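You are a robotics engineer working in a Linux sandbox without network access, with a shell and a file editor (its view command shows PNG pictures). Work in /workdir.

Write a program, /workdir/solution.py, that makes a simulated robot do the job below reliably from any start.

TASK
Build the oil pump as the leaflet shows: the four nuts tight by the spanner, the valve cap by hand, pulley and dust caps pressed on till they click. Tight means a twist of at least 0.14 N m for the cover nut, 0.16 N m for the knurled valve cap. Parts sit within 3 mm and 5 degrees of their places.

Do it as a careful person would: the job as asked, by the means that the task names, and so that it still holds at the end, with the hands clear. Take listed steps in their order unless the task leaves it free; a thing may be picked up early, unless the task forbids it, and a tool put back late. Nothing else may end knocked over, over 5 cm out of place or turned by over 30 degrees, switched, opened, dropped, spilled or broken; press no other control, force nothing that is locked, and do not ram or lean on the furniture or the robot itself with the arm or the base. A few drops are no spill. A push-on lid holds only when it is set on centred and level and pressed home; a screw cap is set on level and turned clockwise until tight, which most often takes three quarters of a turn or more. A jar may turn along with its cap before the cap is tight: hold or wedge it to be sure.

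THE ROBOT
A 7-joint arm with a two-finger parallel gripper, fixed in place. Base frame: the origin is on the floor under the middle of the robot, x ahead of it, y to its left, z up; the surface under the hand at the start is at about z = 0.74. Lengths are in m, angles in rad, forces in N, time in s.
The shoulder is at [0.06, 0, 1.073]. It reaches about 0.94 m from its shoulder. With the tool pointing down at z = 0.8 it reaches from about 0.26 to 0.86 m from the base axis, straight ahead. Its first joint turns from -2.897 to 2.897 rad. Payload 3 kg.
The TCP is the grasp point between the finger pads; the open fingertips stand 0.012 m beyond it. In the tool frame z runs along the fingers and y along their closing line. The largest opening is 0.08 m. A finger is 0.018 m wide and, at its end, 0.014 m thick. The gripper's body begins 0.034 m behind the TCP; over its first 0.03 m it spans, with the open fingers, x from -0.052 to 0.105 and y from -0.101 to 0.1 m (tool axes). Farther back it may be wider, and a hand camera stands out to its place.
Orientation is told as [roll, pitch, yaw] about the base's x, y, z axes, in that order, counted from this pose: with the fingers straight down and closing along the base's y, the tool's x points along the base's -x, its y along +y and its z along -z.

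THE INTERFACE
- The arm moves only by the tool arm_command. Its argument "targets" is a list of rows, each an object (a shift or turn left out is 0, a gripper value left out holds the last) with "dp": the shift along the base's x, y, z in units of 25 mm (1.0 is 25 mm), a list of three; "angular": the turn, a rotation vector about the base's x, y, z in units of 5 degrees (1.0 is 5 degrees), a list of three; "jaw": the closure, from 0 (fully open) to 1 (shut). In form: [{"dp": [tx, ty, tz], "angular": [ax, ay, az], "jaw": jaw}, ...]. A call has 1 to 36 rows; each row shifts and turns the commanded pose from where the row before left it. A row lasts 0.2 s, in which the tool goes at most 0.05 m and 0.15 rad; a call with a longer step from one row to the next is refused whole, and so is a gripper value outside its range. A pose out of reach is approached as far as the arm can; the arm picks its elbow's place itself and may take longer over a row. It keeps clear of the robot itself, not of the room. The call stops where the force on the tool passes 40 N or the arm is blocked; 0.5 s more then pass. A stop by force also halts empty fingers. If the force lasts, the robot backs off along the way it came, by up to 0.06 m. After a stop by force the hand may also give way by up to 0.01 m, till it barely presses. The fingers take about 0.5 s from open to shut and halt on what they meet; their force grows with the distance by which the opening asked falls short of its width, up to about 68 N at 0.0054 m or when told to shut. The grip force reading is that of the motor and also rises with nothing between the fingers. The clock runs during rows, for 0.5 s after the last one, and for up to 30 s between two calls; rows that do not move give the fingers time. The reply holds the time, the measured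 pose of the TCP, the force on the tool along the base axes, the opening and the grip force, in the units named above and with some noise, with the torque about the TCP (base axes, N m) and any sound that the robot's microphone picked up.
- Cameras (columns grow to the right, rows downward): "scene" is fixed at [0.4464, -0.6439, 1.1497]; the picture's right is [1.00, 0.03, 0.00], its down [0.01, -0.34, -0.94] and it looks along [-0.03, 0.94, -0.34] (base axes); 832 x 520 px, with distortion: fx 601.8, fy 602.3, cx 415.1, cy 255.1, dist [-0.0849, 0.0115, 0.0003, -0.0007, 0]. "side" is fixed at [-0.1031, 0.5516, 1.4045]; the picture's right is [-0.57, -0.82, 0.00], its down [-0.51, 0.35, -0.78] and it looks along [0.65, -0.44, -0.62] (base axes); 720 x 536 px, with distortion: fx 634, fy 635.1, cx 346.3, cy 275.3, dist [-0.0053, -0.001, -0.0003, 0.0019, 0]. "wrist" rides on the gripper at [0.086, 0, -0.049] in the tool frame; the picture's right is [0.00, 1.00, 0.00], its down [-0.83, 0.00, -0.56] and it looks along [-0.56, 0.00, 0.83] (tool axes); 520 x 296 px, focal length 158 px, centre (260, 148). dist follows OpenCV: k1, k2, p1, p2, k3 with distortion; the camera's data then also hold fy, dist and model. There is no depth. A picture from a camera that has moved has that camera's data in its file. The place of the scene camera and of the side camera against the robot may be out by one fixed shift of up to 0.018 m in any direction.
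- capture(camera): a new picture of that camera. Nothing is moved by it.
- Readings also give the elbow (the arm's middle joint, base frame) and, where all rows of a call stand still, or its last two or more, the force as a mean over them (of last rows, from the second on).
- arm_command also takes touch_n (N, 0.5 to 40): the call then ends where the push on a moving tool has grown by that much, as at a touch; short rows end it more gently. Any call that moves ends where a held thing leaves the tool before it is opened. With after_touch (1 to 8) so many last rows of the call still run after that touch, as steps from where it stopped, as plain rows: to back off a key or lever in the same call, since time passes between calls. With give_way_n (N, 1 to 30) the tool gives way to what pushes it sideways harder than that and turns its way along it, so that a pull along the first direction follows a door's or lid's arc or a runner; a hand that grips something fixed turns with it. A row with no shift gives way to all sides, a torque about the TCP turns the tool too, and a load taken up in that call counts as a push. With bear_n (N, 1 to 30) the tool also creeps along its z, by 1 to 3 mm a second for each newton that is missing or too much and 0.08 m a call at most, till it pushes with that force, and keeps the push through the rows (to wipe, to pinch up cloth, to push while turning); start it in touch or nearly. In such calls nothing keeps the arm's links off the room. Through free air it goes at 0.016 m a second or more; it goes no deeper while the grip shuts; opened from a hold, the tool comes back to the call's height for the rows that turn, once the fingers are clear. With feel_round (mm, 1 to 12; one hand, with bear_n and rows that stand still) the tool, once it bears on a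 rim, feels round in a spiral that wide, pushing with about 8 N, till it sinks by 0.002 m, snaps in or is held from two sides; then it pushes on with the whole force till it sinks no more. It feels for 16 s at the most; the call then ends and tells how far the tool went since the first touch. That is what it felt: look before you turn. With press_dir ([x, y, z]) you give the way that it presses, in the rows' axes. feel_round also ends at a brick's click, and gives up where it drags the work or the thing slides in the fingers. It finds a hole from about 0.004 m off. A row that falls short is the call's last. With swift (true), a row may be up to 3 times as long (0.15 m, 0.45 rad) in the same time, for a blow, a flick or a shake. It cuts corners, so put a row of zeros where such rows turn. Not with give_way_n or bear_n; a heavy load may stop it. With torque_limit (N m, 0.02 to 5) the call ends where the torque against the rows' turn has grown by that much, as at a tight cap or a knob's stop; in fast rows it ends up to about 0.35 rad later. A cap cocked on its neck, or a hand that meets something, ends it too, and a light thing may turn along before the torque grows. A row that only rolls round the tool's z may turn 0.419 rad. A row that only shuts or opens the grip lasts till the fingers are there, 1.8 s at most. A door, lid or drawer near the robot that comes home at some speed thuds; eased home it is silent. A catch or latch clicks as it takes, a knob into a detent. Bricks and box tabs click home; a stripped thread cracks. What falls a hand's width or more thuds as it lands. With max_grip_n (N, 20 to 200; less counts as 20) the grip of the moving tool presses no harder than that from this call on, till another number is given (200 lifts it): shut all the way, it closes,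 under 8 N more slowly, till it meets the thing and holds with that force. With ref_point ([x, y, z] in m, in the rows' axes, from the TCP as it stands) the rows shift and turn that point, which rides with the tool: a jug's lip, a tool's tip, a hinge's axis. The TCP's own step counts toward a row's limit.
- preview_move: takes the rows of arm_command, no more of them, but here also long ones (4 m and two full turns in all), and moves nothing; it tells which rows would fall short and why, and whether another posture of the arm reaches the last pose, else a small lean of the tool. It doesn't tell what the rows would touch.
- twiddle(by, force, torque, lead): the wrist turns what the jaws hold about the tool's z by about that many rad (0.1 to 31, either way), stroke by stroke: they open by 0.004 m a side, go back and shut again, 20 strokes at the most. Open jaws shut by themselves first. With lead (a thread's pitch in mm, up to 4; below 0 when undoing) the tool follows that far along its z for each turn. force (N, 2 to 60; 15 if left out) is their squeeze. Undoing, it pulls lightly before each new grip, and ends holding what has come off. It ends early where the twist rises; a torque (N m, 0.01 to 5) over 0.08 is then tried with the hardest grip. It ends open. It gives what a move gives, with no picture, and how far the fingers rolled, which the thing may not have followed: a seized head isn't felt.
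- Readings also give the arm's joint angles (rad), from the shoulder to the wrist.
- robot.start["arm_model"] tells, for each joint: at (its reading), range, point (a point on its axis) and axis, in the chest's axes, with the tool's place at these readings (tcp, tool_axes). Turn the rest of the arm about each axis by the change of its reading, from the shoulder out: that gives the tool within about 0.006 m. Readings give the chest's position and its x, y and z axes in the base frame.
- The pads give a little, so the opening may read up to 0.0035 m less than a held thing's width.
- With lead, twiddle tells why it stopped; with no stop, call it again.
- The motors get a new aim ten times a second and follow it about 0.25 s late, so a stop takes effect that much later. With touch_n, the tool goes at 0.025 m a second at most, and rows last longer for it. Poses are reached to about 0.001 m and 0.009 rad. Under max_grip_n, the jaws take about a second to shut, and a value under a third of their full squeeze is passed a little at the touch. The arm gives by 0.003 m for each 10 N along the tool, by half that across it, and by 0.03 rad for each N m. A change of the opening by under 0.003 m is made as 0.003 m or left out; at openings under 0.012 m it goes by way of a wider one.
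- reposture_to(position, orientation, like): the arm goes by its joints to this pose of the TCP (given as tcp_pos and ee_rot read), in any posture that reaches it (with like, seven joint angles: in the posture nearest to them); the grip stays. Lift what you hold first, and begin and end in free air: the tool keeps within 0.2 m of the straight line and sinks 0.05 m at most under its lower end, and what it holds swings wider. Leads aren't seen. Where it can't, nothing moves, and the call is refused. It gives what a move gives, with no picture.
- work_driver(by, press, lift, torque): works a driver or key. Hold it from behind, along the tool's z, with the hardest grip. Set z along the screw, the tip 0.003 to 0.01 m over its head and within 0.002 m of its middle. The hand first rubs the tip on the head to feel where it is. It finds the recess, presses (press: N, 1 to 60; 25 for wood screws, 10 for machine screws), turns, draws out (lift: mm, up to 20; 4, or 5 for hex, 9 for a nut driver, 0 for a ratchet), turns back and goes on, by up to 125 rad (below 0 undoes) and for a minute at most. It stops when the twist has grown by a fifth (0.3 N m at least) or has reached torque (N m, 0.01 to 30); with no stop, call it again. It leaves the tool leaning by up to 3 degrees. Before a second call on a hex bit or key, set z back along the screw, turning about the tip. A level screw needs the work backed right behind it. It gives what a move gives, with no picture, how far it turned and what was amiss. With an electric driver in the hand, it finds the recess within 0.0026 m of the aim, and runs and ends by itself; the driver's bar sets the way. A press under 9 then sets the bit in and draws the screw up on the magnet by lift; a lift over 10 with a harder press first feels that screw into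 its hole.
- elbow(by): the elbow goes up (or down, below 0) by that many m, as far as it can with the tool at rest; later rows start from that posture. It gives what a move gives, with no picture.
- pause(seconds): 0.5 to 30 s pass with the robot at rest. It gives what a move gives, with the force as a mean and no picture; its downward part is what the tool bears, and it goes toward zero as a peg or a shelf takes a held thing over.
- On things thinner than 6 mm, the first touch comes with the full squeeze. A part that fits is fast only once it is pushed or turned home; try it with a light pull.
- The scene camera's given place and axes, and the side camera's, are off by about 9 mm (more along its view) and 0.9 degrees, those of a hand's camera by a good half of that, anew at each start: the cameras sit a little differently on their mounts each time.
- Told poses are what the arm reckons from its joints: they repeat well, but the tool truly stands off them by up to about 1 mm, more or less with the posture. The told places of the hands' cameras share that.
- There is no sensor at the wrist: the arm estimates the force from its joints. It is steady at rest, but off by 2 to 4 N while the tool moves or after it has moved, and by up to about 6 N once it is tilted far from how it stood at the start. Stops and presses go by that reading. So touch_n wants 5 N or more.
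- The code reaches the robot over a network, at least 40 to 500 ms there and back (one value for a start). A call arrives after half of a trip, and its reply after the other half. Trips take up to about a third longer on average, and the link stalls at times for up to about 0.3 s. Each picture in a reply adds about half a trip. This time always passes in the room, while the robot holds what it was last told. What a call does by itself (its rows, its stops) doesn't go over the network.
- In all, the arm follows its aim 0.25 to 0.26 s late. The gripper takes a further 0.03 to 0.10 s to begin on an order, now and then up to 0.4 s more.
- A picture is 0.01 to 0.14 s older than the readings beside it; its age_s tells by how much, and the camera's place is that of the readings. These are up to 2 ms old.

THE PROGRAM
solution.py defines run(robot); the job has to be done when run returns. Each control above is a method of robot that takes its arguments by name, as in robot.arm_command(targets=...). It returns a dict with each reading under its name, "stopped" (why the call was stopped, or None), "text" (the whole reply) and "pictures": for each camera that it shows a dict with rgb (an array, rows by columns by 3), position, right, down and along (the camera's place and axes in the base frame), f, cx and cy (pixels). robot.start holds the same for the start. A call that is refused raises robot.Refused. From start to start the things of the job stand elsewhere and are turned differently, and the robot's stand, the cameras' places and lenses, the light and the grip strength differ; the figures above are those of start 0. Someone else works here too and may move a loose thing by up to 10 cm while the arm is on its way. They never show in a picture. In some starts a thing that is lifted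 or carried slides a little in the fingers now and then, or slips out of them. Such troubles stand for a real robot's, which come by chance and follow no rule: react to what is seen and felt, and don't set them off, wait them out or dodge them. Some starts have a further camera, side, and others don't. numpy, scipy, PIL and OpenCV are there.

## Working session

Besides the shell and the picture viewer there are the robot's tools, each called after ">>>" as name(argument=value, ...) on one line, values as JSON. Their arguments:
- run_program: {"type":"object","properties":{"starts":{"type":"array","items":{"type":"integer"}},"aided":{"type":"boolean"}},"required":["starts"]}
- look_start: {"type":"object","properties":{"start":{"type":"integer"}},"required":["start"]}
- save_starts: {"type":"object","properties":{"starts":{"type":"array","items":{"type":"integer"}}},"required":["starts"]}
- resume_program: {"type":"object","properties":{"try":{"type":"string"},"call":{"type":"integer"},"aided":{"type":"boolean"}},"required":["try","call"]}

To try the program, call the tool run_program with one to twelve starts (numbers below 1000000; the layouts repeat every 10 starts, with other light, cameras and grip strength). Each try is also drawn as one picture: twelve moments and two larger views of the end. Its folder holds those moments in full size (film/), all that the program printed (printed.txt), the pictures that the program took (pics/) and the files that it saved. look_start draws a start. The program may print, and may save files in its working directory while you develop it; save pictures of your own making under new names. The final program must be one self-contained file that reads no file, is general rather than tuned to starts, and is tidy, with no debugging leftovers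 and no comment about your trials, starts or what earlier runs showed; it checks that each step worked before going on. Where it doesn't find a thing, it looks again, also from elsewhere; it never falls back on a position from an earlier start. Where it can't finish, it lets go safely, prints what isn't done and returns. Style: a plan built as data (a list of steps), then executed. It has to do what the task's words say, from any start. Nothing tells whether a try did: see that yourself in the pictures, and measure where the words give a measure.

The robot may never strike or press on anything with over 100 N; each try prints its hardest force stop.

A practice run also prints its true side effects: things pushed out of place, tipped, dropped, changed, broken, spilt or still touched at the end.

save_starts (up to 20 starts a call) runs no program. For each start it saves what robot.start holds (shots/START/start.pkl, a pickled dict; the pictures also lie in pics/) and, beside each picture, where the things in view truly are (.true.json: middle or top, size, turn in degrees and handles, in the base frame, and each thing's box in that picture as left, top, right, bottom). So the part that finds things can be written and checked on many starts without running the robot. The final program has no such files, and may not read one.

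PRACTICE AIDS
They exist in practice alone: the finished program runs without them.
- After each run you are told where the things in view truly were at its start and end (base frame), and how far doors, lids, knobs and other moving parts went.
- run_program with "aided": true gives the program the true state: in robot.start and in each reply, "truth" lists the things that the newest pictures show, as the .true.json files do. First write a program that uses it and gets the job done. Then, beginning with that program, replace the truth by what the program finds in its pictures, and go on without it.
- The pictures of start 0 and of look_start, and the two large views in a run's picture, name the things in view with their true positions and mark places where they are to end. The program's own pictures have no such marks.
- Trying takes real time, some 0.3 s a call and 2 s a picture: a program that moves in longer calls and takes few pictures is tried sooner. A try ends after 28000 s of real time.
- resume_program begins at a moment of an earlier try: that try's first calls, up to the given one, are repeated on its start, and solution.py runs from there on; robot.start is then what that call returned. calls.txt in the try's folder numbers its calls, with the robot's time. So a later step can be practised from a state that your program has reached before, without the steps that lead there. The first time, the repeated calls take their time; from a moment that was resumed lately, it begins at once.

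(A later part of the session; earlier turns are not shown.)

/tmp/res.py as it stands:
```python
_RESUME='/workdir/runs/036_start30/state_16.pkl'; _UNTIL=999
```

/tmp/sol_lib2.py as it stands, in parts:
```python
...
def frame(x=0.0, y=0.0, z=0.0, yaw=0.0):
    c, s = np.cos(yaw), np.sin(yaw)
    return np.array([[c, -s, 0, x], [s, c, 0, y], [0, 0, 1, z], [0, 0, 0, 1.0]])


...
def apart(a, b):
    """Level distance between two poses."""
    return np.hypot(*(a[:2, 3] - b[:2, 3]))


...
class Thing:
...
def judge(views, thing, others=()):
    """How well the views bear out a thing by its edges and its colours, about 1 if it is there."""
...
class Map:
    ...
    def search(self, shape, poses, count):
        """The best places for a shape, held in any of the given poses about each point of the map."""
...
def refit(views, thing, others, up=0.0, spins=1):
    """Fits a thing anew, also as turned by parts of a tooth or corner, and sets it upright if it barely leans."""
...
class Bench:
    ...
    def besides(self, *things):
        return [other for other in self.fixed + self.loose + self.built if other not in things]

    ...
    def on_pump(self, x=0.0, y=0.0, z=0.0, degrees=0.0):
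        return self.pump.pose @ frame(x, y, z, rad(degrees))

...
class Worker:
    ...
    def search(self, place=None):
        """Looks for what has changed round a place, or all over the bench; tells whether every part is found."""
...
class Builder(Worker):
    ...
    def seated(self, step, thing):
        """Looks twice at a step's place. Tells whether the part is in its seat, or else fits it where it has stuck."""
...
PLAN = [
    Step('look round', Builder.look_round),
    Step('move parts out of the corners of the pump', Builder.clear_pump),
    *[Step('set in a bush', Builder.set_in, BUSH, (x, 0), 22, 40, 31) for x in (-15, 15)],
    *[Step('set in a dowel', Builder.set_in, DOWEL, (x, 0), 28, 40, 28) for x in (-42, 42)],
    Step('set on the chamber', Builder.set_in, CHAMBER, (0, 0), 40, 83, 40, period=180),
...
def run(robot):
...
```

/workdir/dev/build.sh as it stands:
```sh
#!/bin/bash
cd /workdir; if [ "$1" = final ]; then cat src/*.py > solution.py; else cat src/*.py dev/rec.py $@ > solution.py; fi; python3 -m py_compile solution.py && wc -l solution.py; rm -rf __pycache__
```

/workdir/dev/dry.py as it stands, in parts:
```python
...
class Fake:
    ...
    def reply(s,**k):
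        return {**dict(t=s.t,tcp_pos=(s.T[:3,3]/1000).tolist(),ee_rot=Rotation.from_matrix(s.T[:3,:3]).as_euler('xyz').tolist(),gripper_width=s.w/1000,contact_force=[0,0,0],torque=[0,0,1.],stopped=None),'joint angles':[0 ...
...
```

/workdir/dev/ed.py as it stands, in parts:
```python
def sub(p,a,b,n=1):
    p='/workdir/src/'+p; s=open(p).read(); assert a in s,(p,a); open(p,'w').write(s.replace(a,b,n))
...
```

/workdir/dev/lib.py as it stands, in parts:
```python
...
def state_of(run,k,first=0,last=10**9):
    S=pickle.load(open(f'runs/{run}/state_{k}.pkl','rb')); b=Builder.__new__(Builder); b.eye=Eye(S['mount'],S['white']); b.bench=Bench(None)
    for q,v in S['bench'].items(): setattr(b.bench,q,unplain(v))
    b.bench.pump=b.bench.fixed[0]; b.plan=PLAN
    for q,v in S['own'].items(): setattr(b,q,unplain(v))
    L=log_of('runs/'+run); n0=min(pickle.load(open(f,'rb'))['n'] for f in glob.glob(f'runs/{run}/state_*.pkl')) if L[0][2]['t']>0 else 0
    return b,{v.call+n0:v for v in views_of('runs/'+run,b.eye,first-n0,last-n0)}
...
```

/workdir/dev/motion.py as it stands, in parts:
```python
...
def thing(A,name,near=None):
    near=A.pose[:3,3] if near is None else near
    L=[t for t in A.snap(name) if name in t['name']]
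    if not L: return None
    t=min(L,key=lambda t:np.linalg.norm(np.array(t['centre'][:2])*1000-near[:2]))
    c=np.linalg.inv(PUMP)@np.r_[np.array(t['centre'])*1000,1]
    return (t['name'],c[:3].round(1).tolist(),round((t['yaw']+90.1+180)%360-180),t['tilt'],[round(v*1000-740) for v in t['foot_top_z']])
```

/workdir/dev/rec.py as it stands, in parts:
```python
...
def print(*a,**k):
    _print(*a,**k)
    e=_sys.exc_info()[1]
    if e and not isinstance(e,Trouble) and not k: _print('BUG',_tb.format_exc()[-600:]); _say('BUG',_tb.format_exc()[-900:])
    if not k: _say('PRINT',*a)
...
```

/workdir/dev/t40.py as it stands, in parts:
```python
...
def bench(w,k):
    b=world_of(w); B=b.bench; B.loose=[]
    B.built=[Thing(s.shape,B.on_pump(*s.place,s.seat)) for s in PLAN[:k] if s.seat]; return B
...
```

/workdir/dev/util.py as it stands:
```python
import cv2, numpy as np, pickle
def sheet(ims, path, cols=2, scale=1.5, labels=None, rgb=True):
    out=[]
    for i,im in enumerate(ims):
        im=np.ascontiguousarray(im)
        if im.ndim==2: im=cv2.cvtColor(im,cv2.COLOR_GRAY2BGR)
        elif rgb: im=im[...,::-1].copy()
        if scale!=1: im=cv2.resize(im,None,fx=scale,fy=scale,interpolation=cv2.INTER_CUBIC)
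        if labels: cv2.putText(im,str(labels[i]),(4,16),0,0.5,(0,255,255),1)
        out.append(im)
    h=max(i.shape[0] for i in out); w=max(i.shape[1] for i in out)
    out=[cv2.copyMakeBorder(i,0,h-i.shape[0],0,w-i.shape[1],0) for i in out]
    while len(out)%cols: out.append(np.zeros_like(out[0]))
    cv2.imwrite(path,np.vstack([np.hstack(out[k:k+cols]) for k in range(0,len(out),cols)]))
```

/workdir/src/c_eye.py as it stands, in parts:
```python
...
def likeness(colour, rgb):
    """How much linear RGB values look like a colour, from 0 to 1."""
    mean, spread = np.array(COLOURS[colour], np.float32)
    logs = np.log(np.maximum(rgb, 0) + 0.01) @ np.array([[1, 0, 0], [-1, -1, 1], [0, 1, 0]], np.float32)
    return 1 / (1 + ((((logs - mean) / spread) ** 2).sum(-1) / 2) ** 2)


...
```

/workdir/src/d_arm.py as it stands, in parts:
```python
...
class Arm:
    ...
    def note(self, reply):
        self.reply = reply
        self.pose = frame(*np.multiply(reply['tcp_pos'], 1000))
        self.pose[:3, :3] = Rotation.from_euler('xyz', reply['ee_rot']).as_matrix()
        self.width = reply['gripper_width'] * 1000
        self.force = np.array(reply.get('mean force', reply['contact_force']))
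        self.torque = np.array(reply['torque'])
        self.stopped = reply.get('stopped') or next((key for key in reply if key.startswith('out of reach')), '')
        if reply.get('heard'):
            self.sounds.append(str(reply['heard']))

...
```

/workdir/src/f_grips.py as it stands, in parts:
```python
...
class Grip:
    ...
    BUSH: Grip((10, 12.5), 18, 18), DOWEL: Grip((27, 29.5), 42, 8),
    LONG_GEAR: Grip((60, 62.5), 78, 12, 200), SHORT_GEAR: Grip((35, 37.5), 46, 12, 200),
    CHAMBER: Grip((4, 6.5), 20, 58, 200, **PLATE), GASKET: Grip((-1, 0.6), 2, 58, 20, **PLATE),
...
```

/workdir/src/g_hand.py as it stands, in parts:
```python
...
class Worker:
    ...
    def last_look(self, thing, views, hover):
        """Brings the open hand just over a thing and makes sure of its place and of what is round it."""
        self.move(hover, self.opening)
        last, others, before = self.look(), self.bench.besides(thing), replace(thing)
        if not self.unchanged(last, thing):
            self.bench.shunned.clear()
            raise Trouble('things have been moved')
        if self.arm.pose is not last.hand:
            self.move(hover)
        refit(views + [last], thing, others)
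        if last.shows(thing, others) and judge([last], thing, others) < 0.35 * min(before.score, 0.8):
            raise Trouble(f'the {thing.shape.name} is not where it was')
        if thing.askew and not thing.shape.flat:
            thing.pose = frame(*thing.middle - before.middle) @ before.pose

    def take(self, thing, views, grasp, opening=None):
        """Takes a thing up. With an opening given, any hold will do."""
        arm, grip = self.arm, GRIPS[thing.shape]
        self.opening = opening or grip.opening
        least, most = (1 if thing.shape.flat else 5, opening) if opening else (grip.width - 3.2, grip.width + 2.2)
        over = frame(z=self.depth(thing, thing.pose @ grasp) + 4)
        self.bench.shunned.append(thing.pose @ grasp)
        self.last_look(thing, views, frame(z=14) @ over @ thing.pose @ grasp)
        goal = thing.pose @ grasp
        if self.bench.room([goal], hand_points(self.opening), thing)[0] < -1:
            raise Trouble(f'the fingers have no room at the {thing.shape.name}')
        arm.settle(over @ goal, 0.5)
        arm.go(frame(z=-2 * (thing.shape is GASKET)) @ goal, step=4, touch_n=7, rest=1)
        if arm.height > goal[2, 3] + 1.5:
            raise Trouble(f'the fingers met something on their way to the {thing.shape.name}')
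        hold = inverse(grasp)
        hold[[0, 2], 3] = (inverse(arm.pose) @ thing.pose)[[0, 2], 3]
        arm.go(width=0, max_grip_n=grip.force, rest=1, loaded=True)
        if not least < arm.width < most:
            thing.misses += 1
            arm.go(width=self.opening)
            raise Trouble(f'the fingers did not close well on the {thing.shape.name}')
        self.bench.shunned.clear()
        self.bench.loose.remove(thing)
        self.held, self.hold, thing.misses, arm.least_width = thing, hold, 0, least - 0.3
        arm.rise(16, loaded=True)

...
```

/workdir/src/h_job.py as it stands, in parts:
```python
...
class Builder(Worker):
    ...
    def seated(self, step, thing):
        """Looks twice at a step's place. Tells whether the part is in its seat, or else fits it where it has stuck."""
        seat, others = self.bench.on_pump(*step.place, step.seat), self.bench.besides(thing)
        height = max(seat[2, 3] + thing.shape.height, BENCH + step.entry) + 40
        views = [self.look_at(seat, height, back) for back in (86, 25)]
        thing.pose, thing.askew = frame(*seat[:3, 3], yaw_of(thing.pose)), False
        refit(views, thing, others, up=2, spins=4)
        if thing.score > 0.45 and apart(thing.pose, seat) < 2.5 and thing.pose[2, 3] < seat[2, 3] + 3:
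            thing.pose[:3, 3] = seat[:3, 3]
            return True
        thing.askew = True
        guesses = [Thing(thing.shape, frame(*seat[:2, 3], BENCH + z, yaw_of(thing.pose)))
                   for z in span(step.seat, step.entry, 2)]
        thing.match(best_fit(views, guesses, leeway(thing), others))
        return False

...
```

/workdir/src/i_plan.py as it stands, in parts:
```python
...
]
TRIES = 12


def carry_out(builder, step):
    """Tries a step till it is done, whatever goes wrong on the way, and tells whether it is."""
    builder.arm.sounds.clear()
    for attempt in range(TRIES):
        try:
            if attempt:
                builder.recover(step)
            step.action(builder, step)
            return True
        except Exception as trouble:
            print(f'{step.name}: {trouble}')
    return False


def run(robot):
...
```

View /workdir/v/a.png

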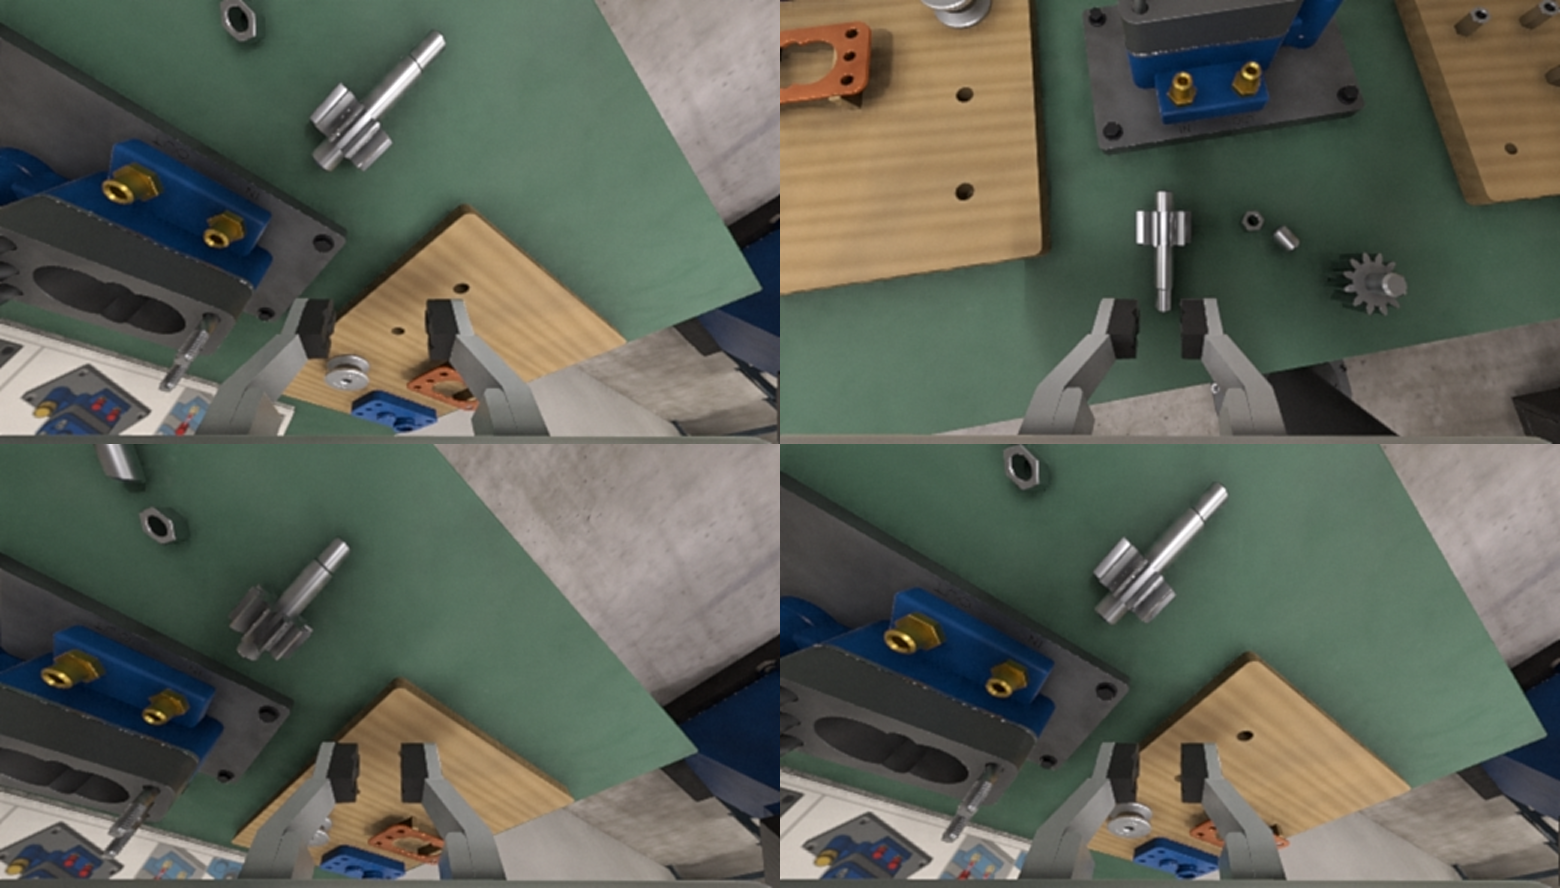

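```bash
cd /workdir && cp -r src dev/old/src_058 && cat > /tmp/e1.py <<'E'
import sys; sys.path.insert(0,'dev')
from ed import *
sub('src/c_eye.py','''    """How much linear RGB values look like a colour, from 0 to 1."""''','''    """How much linear RGB values look like a colour, from 0 to 1. The dark of a deep hole has none."""''')
sub('src/c_eye.py','''    return 1 / (1 + ((((logs - mean) / spread) ** 2).sum(-1) / 2) ** 2)''','''    return (rgb @ np.ones(3, np.float32) > 0.012) / (1 + ((((logs - mean) / spread) ** 2).sum(-1) / 2) ** 2)''')
sub('src/g_hand.py','''frame(*thing.middle - before.middle) @ before.pose''','''frame(*(thing.middle - before.middle)[:2]) @ before.pose''')
sub('src/g_hand.py','''        if not least < arm.width < most:''','''        if 'left the tool' in arm.stopped or not least < arm.width < most:''')
sub('src/f_grips.py','''LONG_GEAR: Grip((60, 62.5), 78, 12, 200), ''','''LONG_GEAR: Grip((60, 62.5), 78, 11, 200, spare=7), ''')
sub('src/d_arm.py','''        self.reply = reply
''','''        self.reply, self.clock = reply, reply['t']
''')
sub('src/i_plan.py','''TRIES = 12
''','''TRIES, PATIENCE = 12, 1800      # how often and for how many seconds a step is tried
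''')
sub('src/i_plan.py','''    builder.arm.sounds.clear()
    for attempt in range(TRIES):
''','''    builder.arm.sounds.clear()
    begun = builder.arm.clock
    for attempt in range(TRIES):
''')
sub('src/i_plan.py','''            print(f'{step.name}: {trouble}')
    return False''','''            print(f'{step.name}: {trouble}')
        if builder.arm.clock > begun + PATIENCE:
            break
    return False''')
E
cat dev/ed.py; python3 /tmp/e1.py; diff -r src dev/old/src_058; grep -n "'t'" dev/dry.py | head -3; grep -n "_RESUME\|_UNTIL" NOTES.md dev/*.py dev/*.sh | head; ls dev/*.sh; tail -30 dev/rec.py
```

```text
def sub(p,a,b,n=1):
    p='/workdir/src/'+p; s=open(p).read(); assert a in s,(p,a); open(p,'w').write(s.replace(a,b,n))
def cut(p,a,b,new):
    p='/workdir/src/'+p; s=open(p).read(); i=s.index(a); j=s.index(b,i) if b else len(s); open(p,'w').write(s[:i]+new+s[j:])
dev/rec.py:6:_T0=_tm.time(); _RESUME=None; _UNTIL=999
dev/rec.py:72:    if _RESUME:
dev/rec.py:73:        S=_pk.load(open(_RESUME,'rb'))
dev/rec.py:80:    if k>=_UNTIL: raise SystemExit
dev/resume.sh:3:cd /workdir; echo "_RESUME='/workdir/runs/$1/state_$2.pkl'; _UNTIL=${3:-999}" > /tmp/res.py; dev/build.sh /tmp/res.py $4
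dev/build.sh
dev/l.sh
dev/log.sh
dev/resume.sh
    u=min(L,key=lambda u:np.linalg.norm(np.array(u['centre'])*1000-t.middle)); e=Thing(t.shape,s.arm.pose@s.hold)
    return f"TRUE in hand {(s.arm.pose[:3,:3].T@(np.array(u['centre'])*1000-e.middle)).round(1).tolist()} dyaw {np.degrees(wrap(rad(u['yaw'])-yaw_of(e.pose),t.shape.period or 1e-9)):.1f} tilt {u['tilt']}"
_bf=best_fit; _seen=[None]
def _best_fit(*a,**k):
    _seen[0]=_bf(*a,**k); return _seen[0]
best_fit=_best_fit
def _hs(s,r):
    r=_seen[0]
    if not s.held.shape.flat: return
    e=Thing(r.shape,s.arm.pose@s.hold); R=s.arm.pose[:3,:3].T
    _say('hold seen',(R@(r.middle-e.middle)).round(1).tolist(),np.degrees(R@turn_between(e.pose,r.pose)).round(1).tolist(),f'{r.score:.2f}',_truehand(s,r),f'w{s.arm.width:.1f}',_f(s.hold) if r.shape is SPANNER else '')
_wrap(Worker,'check_hold',_hs)
_wrap(Builder,'sight_nut',lambda s,r,*a:_say('nut',_P(s,_seen[0].pose),f'{_seen[0].score:.2f}',_true(_seen[0])))
_wrap(Builder,'lower',lambda s,r,*a,**k:_say('lowered',r,_P(s,s.arm.pose@s.hold),s.arm.force))
_wrap(Builder,'seated',lambda s,r,st,t:_say('seated',r,_P(s,t.pose),f'{t.score:.2f}',_true(t)))
_wrap(Builder,'window',lambda s,r,*a:_say('window',np.degrees(np.array(r)-yaw_of(s.bench.pump.pose)).round()))
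_wrap(Builder,'wind',lambda s,r,*a,**k:_say('wound',r))
_wrap(Builder,'choose_corner',lambda s,r,*a:_say('corner',_P(s,r[0]),np.degrees(r[1]).round(),_true(a[0])))
_wrap(Builder,'twist_on',lambda s,r,*a:_dbg.write(f'{r:.2f} '))

_sg=sound_grasp
def sound_grasp(b,t,st,goal):
    r=_sg(b,t,st,goal); I=inverse(b.pump.pose)
    if b.loose: _say('grasp',r and (_f(I@t.pose@r[0])+' -> '+_f(I@r[1]@r[0])))
    return r
_wrap(Worker,'put_down',lambda s,r,*a:_say('put down',_P(s,s.bench.loose[-1].pose),'hand',_P(s,s.arm.pose)))
_wrap(Worker,'drag',lambda s,r,t:_say('dragged to',_P(s,t.pose),'hand',_P(s,s.arm.pose)))
_wrap(Builder,'fit_spanner',lambda s,r,*a:_say('SPANNER ON' if r[1] else 'SPANNER JAM'))
import os as _os
_START=int(''.join(c for c in _os.getcwd().split('start')[-1] if c.isdigit()) or 0) if 'start' in _os.getcwd() else -1Traceback (most recent call last):
  File "/tmp/e1.py", line 3, in <module>
    sub('src/c_eye.py','''    """How much linear RGB values look like a colour, from 0 to 1."""''','''    """How much linear RGB values look like a colour, from 0 to 1. The dark of a deep hole has none."""''')
    ~~~^^^^^^^^^^^^^^^^^^^^^^^^^^^^^^^^^^^^^^^^^^^^^^^^^^^^^^^^^^^^^^^^^^^^^^^^^^^^^^^^^^^^^^^^^^^^^^^^^^^^^^^^^^^^^^^^^^^^^^^^^^^^^^^^^^^^^^^^^^^^^^^^^^^^^^^^^^^^^^^^^^^^^^^^^^^^^^^^^^^^^^^^^^^^^^^^^^^^^^^^^^
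  File "/workdir/dev/ed.py", line 2, in sub
    p='/workdir/src/'+p; s=open(p).read(); assert a in s,(p,a); open(p,'w').write(s.replace(a,b,n))
                           ~~~~^^^
FileNotFoundError: [Errno 2] No such file or directory: '/workdir/src/src/c_eye.py'
```

```bash
cd /workdir && sed -i "s#sub('src/#sub('#" /tmp/e1.py && python3 /tmp/e1.py; diff -r src dev/old/src_058; awk 'length>120' src/*.py; cat dev/resume.sh; cat > dev/t84.py <<'E'
from lib import *
import re
from multiprocessing import Pool
def one(run):
    try:
        txt=open(f'runs/{run}/dbg.txt').read(); out=[]
        for k,m in ((int(a),b) for a,b in re.findall(r'== (\d+) (?:(?!== ).)*?\[(\d+) t\d+\] seated True',txt,re.S)):
            if k not in (4,5,11,21,22,24): continue
            c=int(m); b,V=state_of(run,k,c-3,c); st=PLAN[k]
            it=iter([V[n] for n in sorted(V)[-2:]]); b.look_at=lambda *a:next(it)
            b.bench.loose=[t for t in b.bench.loose if t.shape is not st.shape]
            t=Thing(st.shape,b.bench.on_pump(*st.place,st.seat)); r=b.seated(st,t)
            old=re.search(rf'\[{c} t\d+\] seated True \S+ (\S+)',txt).group(1)
            out.append(f'{k}:{"T" if r else "F"} {t.score:.2f}/{old}')
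        return run+' '+'  '.join(out)
    except Exception as e: return f'{run} {e!r}'
runs=sorted(os.path.basename(r) for p in('055','057','058') for r in glob.glob(f'runs/{p}_*'))
with Pool(2) as P:
    for r in P.imap(one,runs): print(r)
E
time python3 dev/t84.py
```

```text
diff -r src/c_eye.py dev/old/src_058/c_eye.py
23c23
<     """How much linear RGB values look like a colour, from 0 to 1. The dark of a deep hole has none."""
---
>     """How much linear RGB values look like a colour, from 0 to 1."""
26c26
<     return (rgb @ np.ones(3, np.float32) > 0.012) / (1 + ((((logs - mean) / spread) ** 2).sum(-1) / 2) ** 2)
---
>     return 1 / (1 + ((((logs - mean) / spread) ** 2).sum(-1) / 2) ** 2)
diff -r src/d_arm.py dev/old/src_058/d_arm.py
74c74
<         self.reply, self.clock = reply, reply['t']
---
>         self.reply = reply
diff -r src/f_grips.py dev/old/src_058/f_grips.py
39c39
<     LONG_GEAR: Grip((60, 62.5), 78, 11, 200, spare=7), SHORT_GEAR: Grip((35, 37.5), 46, 12, 200),
---
>     LONG_GEAR: Grip((60, 62.5), 78, 12, 200), SHORT_GEAR: Grip((35, 37.5), 46, 12, 200),
diff -r src/g_hand.py dev/old/src_058/g_hand.py
228c228
<             thing.pose = frame(*(thing.middle - before.middle)[:2]) @ before.pose
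---
>             thing.pose = frame(*thing.middle - before.middle) @ before.pose
248c248
<         if 'left the tool' in arm.stopped or not least < arm.width < most:
---
>         if not least < arm.width < most:
diff -r src/i_plan.py dev/old/src_058/i_plan.py
25c25
< TRIES, PATIENCE = 12, 1800      # how often and for how many seconds a step is tried
---
> TRIES = 12
31d30
<     begun = builder.arm.clock
40,41d38
<         if builder.arm.clock > begun + PATIENCE:
<             break
#!/bin/bash
# usage: dev/resume.sh RUN STEP [UNTIL]
cd /workdir; echo "_RESUME='/workdir/runs/$1/state_$2.pkl'; _UNTIL=${3:-999}" > /tmp/res.py; dev/build.sh /tmp/res.py $4
python3 -c "import pickle;print('call',pickle.load(open('runs/$1/state_$2.pkl','rb'))['n'])"
055_start70 4:T 0.59/0.59  5:T 0.93/0.92  11:T 1.15/1.16  21:T 1.06/0.99  22:T 1.28/1.22  24:T 1.13/1.11
055_start71 4:T 0.74/0.70  5:T 0.81/0.70  11:T 1.03/1.03  21:T 0.86/0.56  22:T 1.22/1.22  24:T 0.96/1.00
055_start72 
055_start73 4:T 0.76/0.75  5:T 0.71/0.59  11:T 1.12/1.10  21:T 0.94/0.92  22:T 1.07/1.07  24:T 1.04/1.01
055_start74 4:T 0.91/0.96  5:T 0.94/0.91  11:T 1.15/1.14  21:T 0.87/0.79  22:T 1.22/1.21  24:T 1.15/1.17
055_start75 4:T 0.80/0.81  5:T 0.84/0.73  11:T 1.18/1.16  21:T 0.86/0.98  22:T 1.20/1.21  24:T 1.09/1.08
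055_start76 4:T 0.74/0.86  5:T 0.52/0.49  11:T 1.16/1.16  21:T 0.75/0.84  22:T 1.10/1.14  24:T 1.12/1.10
055_start77 4:T 0.61/0.61  5:T 0.65/0.65  11:T 1.08/1.08  21:T 0.69/0.72  22:T 1.21/1.22  24:T 1.01/1.02
055_start78 4:T 0.70/0.79  5:T 0.84/0.83  11:T 1.16/1.15  21:T 0.84/1.08  22:T 1.25/1.22  24:T 1.23/1.19
055_start79 4:T 0.91/0.91  5:T 0.69/0.70  11:T 1.15/1.15  21:T 0.69/0.91  22:T 1.23/1.20  24:T 1.12/1.12
057_start100 4:T 0.81/0.81  5:T 0.87/0.90  11:T 1.13/1.13  21:T 0.79/0.80  22:T 1.22/1.24  24:T 1.17/1.17
057_start101 4:T 0.91/0.93  5:T 0.73/0.64  11:T 1.07/1.07  21:T 0.53/0.89  22:T 1.23/1.23  24:T 1.14/1.13
057_start102 4:T 0.71/0.79  5:T 0.84/0.75  11:T 1.11/1.11  21:T 0.84/0.91  22:T 1.18/1.18  24:T 1.12/1.10
057_start103 4:T 0.67/0.76  5:T 0.72/0.75  11:T 1.16/1.14  21:T 0.76/0.74  22:T 1.19/1.23  24:T 1.11/1.11
057_start104 4:T 0.86/0.87  5:T 0.88/0.95  11:T 1.18/1.18  21:T 0.93/1.02  22:T 1.11/1.11  24:T 1.13/1.14
057_start105 4:T 0.65/0.67  5:T 0.83/0.86  11:T 0.98/1.08  21:T 0.84/0.98  22:T 1.21/1.23  24:T 1.12/1.13
057_start106 4:T 0.86/0.52  5:T 0.91/0.92  11:T 1.09/1.08  21:T 0.86/0.84  22:T 1.20/1.13  24:T 0.97/1.02
057_start107 4:T 0.73/0.69  5:T 0.67/0.67  11:T 1.15/1.13  21:T 0.75/0.64  22:T 1.18/1.19  24:T 1.13/1.15
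057_start108 4:T 0.70/0.70  5:T 0.66/0.57  11:T 1.16/1.15  21:T 0.83/0.59  22:T 1.23/1.24  24:T 1.09/1.13
057_start109 4:T 0.63/0.65  5:T 0.59/0.50  11:T 1.04/1.06  21:T 0.95/0.89  22:T 1.22/1.17  24:T 1.08/1.04
057_start110 4:T 0.94/0.94  5:T 0.73/0.67  11:T 1.15/1.12  21:T 0.91/0.86  22:T 0.89/0.90  24:T 1.09/1.09
057_start111 4:T 0.75/0.75  5:T 0.80/1.05  11:T 1.10/1.12  21:T 1.00/0.94  22:T 1.27/1.27  24:T 1.11/1.10
058_start520 4:T 0.68/0.68  5:T 0.75/0.72  11:T 1.12/1.12  21:T 0.92/0.92  22:T 1.28/1.28  24:T 1.13/1.13
058_start521 4:T 0.67/0.66  5:T 0.67/0.68  11:T 1.07/1.07
058_start522 4:T 0.59/0.69  5:T 0.69/0.63  11:T 1.09/1.08  21:T 0.98/0.89  22:T 1.30/1.30  24:T 1.15/1.12
058_start523 4:T 0.71/0.82  5:T 0.80/0.81  11:T 1.09/1.10  21:T 0.91/0.78  22:T 1.26/1.26  24:T 1.12/1.13
058_start524 4:T 0.71/0.68  5:T 0.71/0.71  11:T 1.17/1.15  21:F 0.45/1.16  22:T 0.45/0.46  24:T 1.13/1.13
058_start525 4:T 0.57/0.57  5:T 0.61/0.68
058_start526 4:T 0.77/0.75  5:T 0.75/0.75  11:T 1.07/1.09  21:T 0.80/0.84  22:T 1.23/1.23  24:T 1.05/1.08
058_start527 4:T 0.66/0.63  5:T 0.78/0.78  11:T 1.14/1.13
058_start528 4:T 1.00/0.91  5:T 0.91/0.87  11:T 1.11/1.11  21:T 0.79/0.87  22:T 1.11/1.23  24:T 1.09/1.12
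058_start529 4:T 0.71/0.71  5:T 0.62/0.65  11:T 1.04/1.02  21:F 0.42/0.66  22:F 0.42/0.47  24:T 1.09/1.10
real	0m10.125s
user	0m16.613s
sys	0m2.719s
```

```bash
cd /workdir && cat > dev/t85.py <<'E'
from lib import *
import re
from multiprocessing import Pool
def one(run):
    out=[]
    try:
        txt=open(f'runs/{run}/dbg.txt').read()
        for k,m in ((int(a),b) for a,b in re.findall(r'== (\d+) (?:(?!== ).)*?\[(\d+) t\d+\] seated True',txt,re.S)):
            if k not in (4,5,21): continue
            c=int(m); b,V=state_of(run,k,c-3,c); st=PLAN[k]; views=[V[n] for n in sorted(V)[-2:]]
            b.bench.loose=[t for t in b.bench.loose if t.shape is not st.shape]; others=b.bench.besides()
            for tag,place in ((k,st.place),)+((('neg',(42,0)),) if k==4 else ()):
                seat=b.bench.on_pump(*place,st.seat); row=[]
                for yaw in (0,1,2):
                    s=[]
                    for z in (0,-1,1):
                        t=refit(views,Thing(st.shape,frame(*seat[:3,3],yaw)@frame(z=z)),others,up=2); s.append(t.score*(apart(t.pose,seat)<2.5 and t.pose[2,3]<seat[2,3]+3))
                    row.append(s)
                out.append((tag if not(k==21 and run[-3:] in('524','529')) else 'neg21',np.array(row),judge(views,Thing(st.shape,seat),others)))
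    except Exception as e: print(run,repr(e))
    return out
runs=sorted(os.path.basename(r) for p in('053','055','057','058') for r in glob.glob(f'runs/{p}_*'))
with Pool(2) as P: R=sum(P.map(one,runs),[])
for tag in (4,5,21,'neg','neg21'):
    A=np.array([r[1] for r in R if r[0]==tag]); J=np.array([r[2] for r in R if r[0]==tag]); q=lambda x:np.percentile(x,[0,5,50,95,100]).round(2)
    print(tag,len(A),'single',q(A[:,:,0]),'best z',q(A.max(2)),'best yaw',q(A[:,:,0].max(1)),'raw',q(J))
E
time python3 dev/t85.py
```

```text
4 40 single [0.52 0.58 0.73 0.97 1.03] best z [0.52 0.61 0.75 0.97 1.05] best yaw [0.58 0.64 0.75 0.97 1.03] raw [0.5  0.58 0.74 0.88 0.91]
5 40 single [0.49 0.57 0.74 0.96 1.04] best z [0.51 0.6  0.78 0.99 1.06] best yaw [0.6  0.63 0.79 0.97 1.04] raw [0.51 0.58 0.76 0.93 0.97]
21 35 single [0.48 0.62 0.87 1.01 1.08] best z [0.62 0.76 0.91 1.07 1.09] best yaw [0.75 0.8  0.91 1.05 1.08] raw [0.45 0.62 0.81 0.97 1.02]
neg 40 single [0.   0.   0.13 0.24 0.3 ] best z [0.   0.06 0.16 0.26 0.31] best yaw [0.03 0.06 0.16 0.26 0.3 ] raw [0.   0.01 0.09 0.19 0.22]
neg21 2 single [0.01 0.01 0.01 0.19 0.21] best z [0.01 0.01 0.24 0.36 0.38] best yaw [0.01 0.02 0.11 0.2  0.21] raw [0.15 0.16 0.18 0.21 0.21]
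real	0m18.865s
user	0m31.608s
sys	0m2.186s
```

```bash
cd /workdir && grep -h "seated True (-\?0.0,-\?0.0," runs/0[45]*/dbg.txt | awk '{print $6}' | sort -n | head -5 | tr '\n' ' '; echo; cat > /tmp/e2.py <<'E'
import sys; sys.path.insert(0,'dev')
from ed import *
sub('h_job.py','''        if thing.score > 0.45 and apart(thing.pose, seat) < 2.5 and thing.pose[2, 3] < seat[2, 3] + 3:
''','''        least = 0.5 if thing.shape.flat else 0.4
        if thing.score > least and apart(thing.pose, seat) < 2.5 and thing.pose[2, 3] < seat[2, 3] + 3:
''')
E
python3 /tmp/e2.py; (python3 dev/dry.py 13 - | tail -3) ; cat dev/dry.py | head -40
```

```text
0.51 0.79 0.80 0.81 0.81 
the pump is built
world 13 time 1467 calls 1026 cpu 4
"""dry run against a kinematic stand-in: catches coding errors only.  usage: dry.py WORLD [drop seed]"""
import sys,glob,os,pickle,time,tempfile
W=int(sys.argv[1]); SEED=int(sys.argv[2]) if len(sys.argv)>2 and sys.argv[2]!='-' else None
d=tempfile.mkdtemp(); os.makedirs(d+'/x_start1'); os.chdir(d+'/x_start1')
src=''.join(open(f).read() for f in sorted(glob.glob('/workdir/src/*.py'))+['/workdir/dev/rec.py']+sys.argv[3:]); open('/tmp/dry_src.py','w').write(src)
exec(compile(src,'/tmp/dry_src.py','exec'))
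rng=np.random.default_rng(SEED); B=[None]; dropped=set(); fallen=[]
def judge(views,thing,others=()): return 1.0
def fit(views,thing,*a,**k): thing.score=1.0; return thing
def best_fit(views,guesses,*a,**k):
    t=guesses[len(guesses)//2-6 if len(guesses)>100 else 0]; t.score=1.0 if len(guesses)<100 else 0.1; return t
View.develop=lambda s:setattr(s,'clear',np.ones((296,520),np.uint8))
def look_round(s,step):
    L,M,Wh=pickle.load(open(f'/workdir/dev/worlds/world{W}.pkl','rb')); T=[Thing(_SH[n],p) for n,p in L]
    s.bench=Bench(T[0]); s.bench.fixed=T[:4]; s.bench.loose=T[4:]; B[0]=s; s.bench_views=s.survey(T[0])
    for q in s.missing(): s.bench.loose.append(Thing(q,s.bench.on_pump(121,9)@q.resting(turned(y=rad(45))),1,True))
PLAN[0]=Step('look',look_round)
View.compare=lambda s,e:s
def reorient(s,v,t):
    t.score=1.0
    if 1<tilt_of(t.pose)<2.1 and abs(t.pose[2,2])>.01: t.pose=frame(*t.middle[:2],s.floor(frame(*t.middle)),np.arctan2(*t.pose[1::-1,2]))@t.shape.resting(turned(y=np.pi/2))
Bench.reorient=reorient
def candidates(s,views,shape):
    while fallen:
        t=fallen.pop(); sh=t.shape; p=t.pose
        for _ in range(200):
            t.pose=frame(*p[:2,3]+rng.normal(0,15+_,2),0); t.pose[2,3]=s.floor(t.pose)
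            t.pose=t.pose@sh.resting(frame(yaw=rng.uniform(0,6.28))@turned(y=np.pi if sh in (VALVE_CAP,DUST_CAP) else 0 if sh.flat or sh.radius>sh.height*.9 and sh is not SHORT_GEAR else np.pi/2))
            if gaps(carry(t.pose,sh.rims)+[0,0,.3],s.besides()).min()>0: break
        s.stand(t); return [t]
    return []
Bench.candidates=candidates
_seated=Builder.seated
Builder.seated=lambda s,st,t:(setattr(t,'score',0) if t in fallen else _seated(s,st,t))
class Fake:
    class Refused(Exception): pass
    def __init__(s): s.T=frame(440,-200,1100); s.w=80; s.t=0; s.start=s.reply(); s.turns=0
    def reply(s,**k):
        return {**dict(t=s.t,tcp_pos=(s.T[:3,3]/1000).tolist(),ee_rot=Rotation.from_matrix(s.T[:3,:3]).as_euler('xyz').tolist(),gripper_width=s.w/1000,contact_force=[0,0,0],torque=[0,0,1.],stopped=None),'joint angles':[0]*7,**k}
    def capture(s,camera): return dict(pictures=dict(wrist=dict(rgb=np.zeros((2,2,3),np.uint8),f=158,cx=260,cy=148)))
```

```bash
cd /workdir && grep -B6 -A6 "seated True (-\?0.0,-\?0.0,[0-9.|-]*) 0.51" runs/0[45]*/dbg.txt | cut -c1-200; sed -n 1,200p src/b_shapes.py
```

```text
runs/058_start523/dbg.txt-[811 t1508] searched () missing [('seal', [])] last ('cover', '(-49.9,87.1,8.8|-28.1|0.5,-1.4)', np.float64(0.61)) cpu 409
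runs/058_start523/dbg.txt-[817 t1517] visit cover 3 (-49.8,87.1,9.1|-28.1|0.4,-1.6) 0.62 
runs/058_start523/dbg.txt-[817 t1517] grasp (-63.5,94.3,26.8|151.8|-0.4,13.6) -> (-15.0,0.0,80.1|180.0|0.0,12.0)
runs/058_start523/dbg.txt-[824 t1531] took (-49.8,87.2,9.1|-28.1|0.5,-1.6) 0.63  hand (-63.8,94.5,43.1|151.9|-0.8,13.7) hold (-11.0,0.0,-21.2|-180.0|0.0,12.0) w57.6
runs/058_start523/dbg.txt-[826 t1534] hold seen [0.7, -0.1, 0.1] [0.1, 0.1, -0.1] 0.62  w57.6 
runs/058_start523/dbg.txt-[830 t1544] lowered True (-0.2,0.5,61.4|0.1|0.3,-0.1) [-1.   0.5 -6.6]
runs/058_start523/dbg.txt:[836 t1552] seated True (0.0,0.0,62.0|-0.2) 0.51 
runs/058_start523/dbg.txt-[836 t1552] == 11 run down a nut (42, 19) cpu 412 real 2300
runs/058_start523/dbg.txt-[838 t1555] visit nut 1 (11.3,-140.9,0.0|25.4) 1.29 
runs/058_start523/dbg.txt-[838 t1555] grasp (11.3,-140.9,14.4|115.4) -> (42.0,19.0,95.6|180.0)
runs/058_start523/dbg.txt-[845 t1565] took (11.4,-141.0,0.0|24.4) 1.18  hand (11.8,-141.2,30.2|114.5|0.1,0.2) hold (-0.1,0.0,-14.6|-90.0) w12.4
runs/058_start523/dbg.txt-[847 t1571] INJECTED drop of nut row 13 of 14 None
runs/058_start523/dbg.txt-[847 t1571] PRINT run down a nut: the part has slipped out of the fingers
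# ---------------------------------------------------------------- what the things look like

def span(a, b, spacing):
    return np.linspace(a, b, int(np.ceil(abs(b - a) / spacing)) + 1)


def grid(xs, ys, zs):
    return np.stack(np.meshgrid(xs, ys, zs), -1).reshape(-1, 3)


def thinned(points, most):
    return points[::1 + len(points) // most]


def ring(r, z, x=0.0, y=0.0, arc=(0, 360)):
    """Points on a level circle, each with its tangent."""
    angle = rad(arc[1] - arc[0])
    n = int(np.clip(angle * r / 2.2, 2 * angle, 5 * angle))
    a = rad(arc[0]) + (np.arange(n) + 0.5) * angle / n
    return np.c_[x + r * np.cos(a), y + r * np.sin(a), np.full(n, z), -np.sin(a), np.cos(a), 0 * a]


def line(a, b, z, spacing=5.0):
    a, b = np.array(a, float), np.array(b, float)
    length = np.linalg.norm(b - a)
    n = max(1, round(length / spacing))
    points = a + (b - a) * (np.arange(n)[:, None] + 0.5) / n
    return np.c_[points, np.full(n, z), np.tile(np.r_[(b - a) / length, 0], (n, 1))]


def rectangle(hx, hy, corner, z, x=0.0, y=0.0, spacing=5.0):
    ax, ay = hx - corner, hy - corner
    return np.vstack([line((x - ax, y + s * hy), (x + ax, y + s * hy), z, spacing) for s in (-1, 1)]
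                     + [line((x + s * hx, y - ay), (x + s * hx, y + ay), z, spacing) for s in (-1, 1)])


def moved(pose, edges):
    return np.c_[carry(pose, edges[:, :3]), edges[:, 3:] @ pose[:3, :3].T]


def around(edges, count):
    return np.vstack([moved(frame(yaw=k * 2 * np.pi / count), edges) for k in range(count)])


def box(x, y, z0, z1, hx, hy, corner=0.0):
    return x, y, z0, z1, hx, hy, corner


def rod(r, z0, z1, x=0.0, y=0.0):
    return box(x, y, z0, z1, r, r, r)


def box_gap(points, x, y, z0, z1, hx, hy, corner):
    """How far points are from a box, below zero inside. Heights are surer, so they count threefold."""
    dx, dy = abs(points[..., 0] - x) - (hx - corner), abs(points[..., 1] - y) - (hy - corner)
    level = np.hypot(np.maximum(dx, 0), np.maximum(dy, 0)) + np.minimum(np.maximum(dx, dy), 0) - corner
    return np.maximum(level, 3 * np.maximum(z0 - points[..., 2], points[..., 2] - z1))


@dataclass(eq=False)
class Shape:
    """A kind of thing, standing upright on its origin."""
    name: str
    solids: list                # upright boxes with rounded corners
    edges: list                 # edges that show in a picture
    paint: list                 # (colour, points that have it)
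    period: float = 0.0         # the turn after which it looks the same; 0 if it is round
    usual: float = 0.85         # how well its edges and colours match in a plain view
    perch: float = 0.0          # its height over a board where it has a hole or rests there
    holes: list = ()
    even: bool = False          # whether it is the same upside down
    mouth: float = 0.0          # the radius of its hollow, if it is a cap
    prone: float = 90.0         # its tilt in degrees when it has fallen over
    faces: tuple = (1,)         # also -1 if, face down, it is its own mirror image

    def __post_init__(self):
        self.edges = np.vstack(self.edges + [ring(self.mouth, 0)] * bool(self.mouth))
        x, y, _, top, hx, hy, corner = np.array(self.solids, float).T
        self.height = top.max()
        self.radius = (np.hypot(abs(x) + hx - corner, abs(y) + hy - corner) + corner).max()
        self.flat = self.radius > 30
        self.rims, self.skin = self.girths(999), self.girths(3)
        self.corners = grid(*np.c_[self.rims.min(0), self.rims.max(0)])
        inside = grid(*[span(a + 1, b - 1, 2.5) for a, b in np.clip(self.corners[[0, -1]].T, -100, 100)])
        self.core = thinned(np.random.default_rng(0).permutation(inside[self.gap(inside) < -0.9]), 80)
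        self.flank = np.vstack([ring(hx - 1.5, z) for _, _, z0, z1, hx, _, _ in self.solids
                                for z in span(z0 + 3, z1 - 3, 12)] + [ring(self.mouth / 2, 0)] * 2 * bool(self.mouth))

    def girths(self, spacing):
        """Points round its solids, at levels that far apart at the most."""
        return np.vstack([(ring(r, z, x, y) if r == hx else rectangle(hx, hy, 0, z, x, y))[:, :3]
                          for x, y, z0, z1, hx, hy, r in self.solids for z in span(z0, z1, spacing)])

    def gap(self, points):
        nearest = np.min([box_gap(points, *solid) for solid in self.solids], 0)
        return np.max([nearest] + [-box_gap(points, *hole) for hole in self.holes], 0)

    def resting(self, turn):
        """Its pose when so turned, with its middle over the origin and its lowest point at height 0."""
        pose = turn @ frame(z=-self.height / 2)
        return frame(z=-carry(pose, self.rims)[:, 2].min()) @ pose

    def outline(self, eye):
        """The edges, with the sides and feet of the round middle parts as they show from an eye."""
        edges, distance = [self.edges], np.hypot(*eye[:2])
        for x, y, z0, z1, hx, _, r in self.solids:
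            if x == y == 0 and r == hx and distance > r + 0.3 * abs(eye[2] - z1):
                z = span(z0 + 2, z1 - 2, 3)
                for a in np.arctan2(eye[1], eye[0]) + np.arccos(r / distance) * np.array([-1, 1]):
                    edges.append(np.c_[np.outer(z * 0 + r, [np.cos(a), np.sin(a)]), z, 0 * z, 0 * z, z * 0 + 1])
                edges.append(ring(r, z0 + 0.5))
        return np.vstack(edges)


@dataclass(eq=False)
class Thing:
    shape: Shape
    pose: np.ndarray
    score: float = 0.0
    askew: bool = False         # whether it is anything but upright at a known height
    face: int = 1
    misses: int = 0             # how often the fingers have closed on it in vain

    @property
    def middle(self):
        return carry(self.pose, [0, 0, self.shape.height / 2])

    @property
    def top(self):
        return carry(self.pose, self.shape.rims)[:, 2].max()

    def same(self, other):
        return self.shape is other.shape and np.linalg.norm(self.middle - other.middle) < 2

    def match(self, seen):
        self.pose, self.score, self.face = seen.pose, seen.score, seen.face

    def edges(self, eye):
        return moved(self.pose * [1, self.face, 1, 1], self.shape.outline(carry(inverse(self.pose), eye)))

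    def paint(self):
        """Its colours and where they show. The ends of a lying thing mirror the bench, so its flank is taken."""
        lying = tilt_of(self.pose) > 0.6 and not self.shape.flat
        return [(colour, carry(self.pose, (self.shape.flank if lying else points)[:, :3]))
                for colour, points in self.shape.paint]

    def gap(self, points):
        return self.shape.gap(carry(inverse(self.pose), points).astype(np.float32))


def gaps(points, things, most=10.0):
    """The gap from each point to the bench or the nearest of the things, up to a limit."""
    nearest = np.minimum(3 * (points[..., 2] - BENCH), most)
    x, y, z = np.moveaxis(points, -1, 0).copy()
    if not x.size:
        return nearest
    west, east, south, north = x.min(), x.max(), y.min(), y.max()
    for thing in things:
        (a, b), reach = thing.pose[:2, 3].tolist(), thing.shape.radius + thing.shape.height + most
        if west - reach < a < east + reach and south - reach < b < north + reach:
            corners = carry(thing.pose, thing.shape.corners)
            low, high = corners.min(0) - most, corners.max(0) + most
            close = (x > low[0]) & (x < high[0]) & (y > low[1]) & (y < high[1]) & (z < high[2])
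            if close.any():
                nearest[close] = np.minimum(nearest[close], thing.gap(points[close]))
    return nearest


AREA = (15, -10, 410, 220)      # middle and half size of the bench's part that is searched, in the pump frame
BOARD_TOP = 14
BENCH_LEVELS = (0, 10, BOARD_TOP)
PUMP_LEVELS = (22, 32, 40, 47, 53, 61, 74, 82, 104)
LEAFLET_LEAN = rad(25)
STUDS = [(42, 19), (-42, -19), (-42, 19), (42, -19)]
VALVE = (81.7, 0)
PORTS = [(22, -50.2), (-22, -50.2)]


def flange(z):
    return ([rectangle(54, 29, 9, z)] + [ring(4.7, z, x, y) for x, y in STUDS]
            + [ring(4.4, z, x) for x in (-42, 42)])


def pocket(z):
    return [ring(18.1, z, 15, arc=(-120, 120)), ring(18.1, z, -15, arc=(60, 300))]


def gear(name, top, end, **more):
    tooth = [line((13, s * 2), (17.4, s * 0.9), 32.7, 2.2) for s in (-1, 1)]
    tooth += [ring(12, 32.7, arc=(0, 30)), ring(17.6, 32.7, arc=(-15, 15))]
    return Shape(name, [rod(6, 0, top), rod(17, 13, 32.5)], [around(np.vstack(tooth), 12), ring(end, top - 1)],
                 [('grey', ring(9.5, 33)), ('grey', ring(2, top))], rad(30), 0.42, -10, **more)


def board(name, hx, hy):
    return Shape(name, [box(0, 0, 0, 14, hx, hy, 4)], [rectangle(hx, hy, 8, 14, spacing=12)],
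                 [('wood', rectangle(hx - 7, hy - 7, 0, 14, spacing=40))], np.pi)


PUMP = Shape(
```

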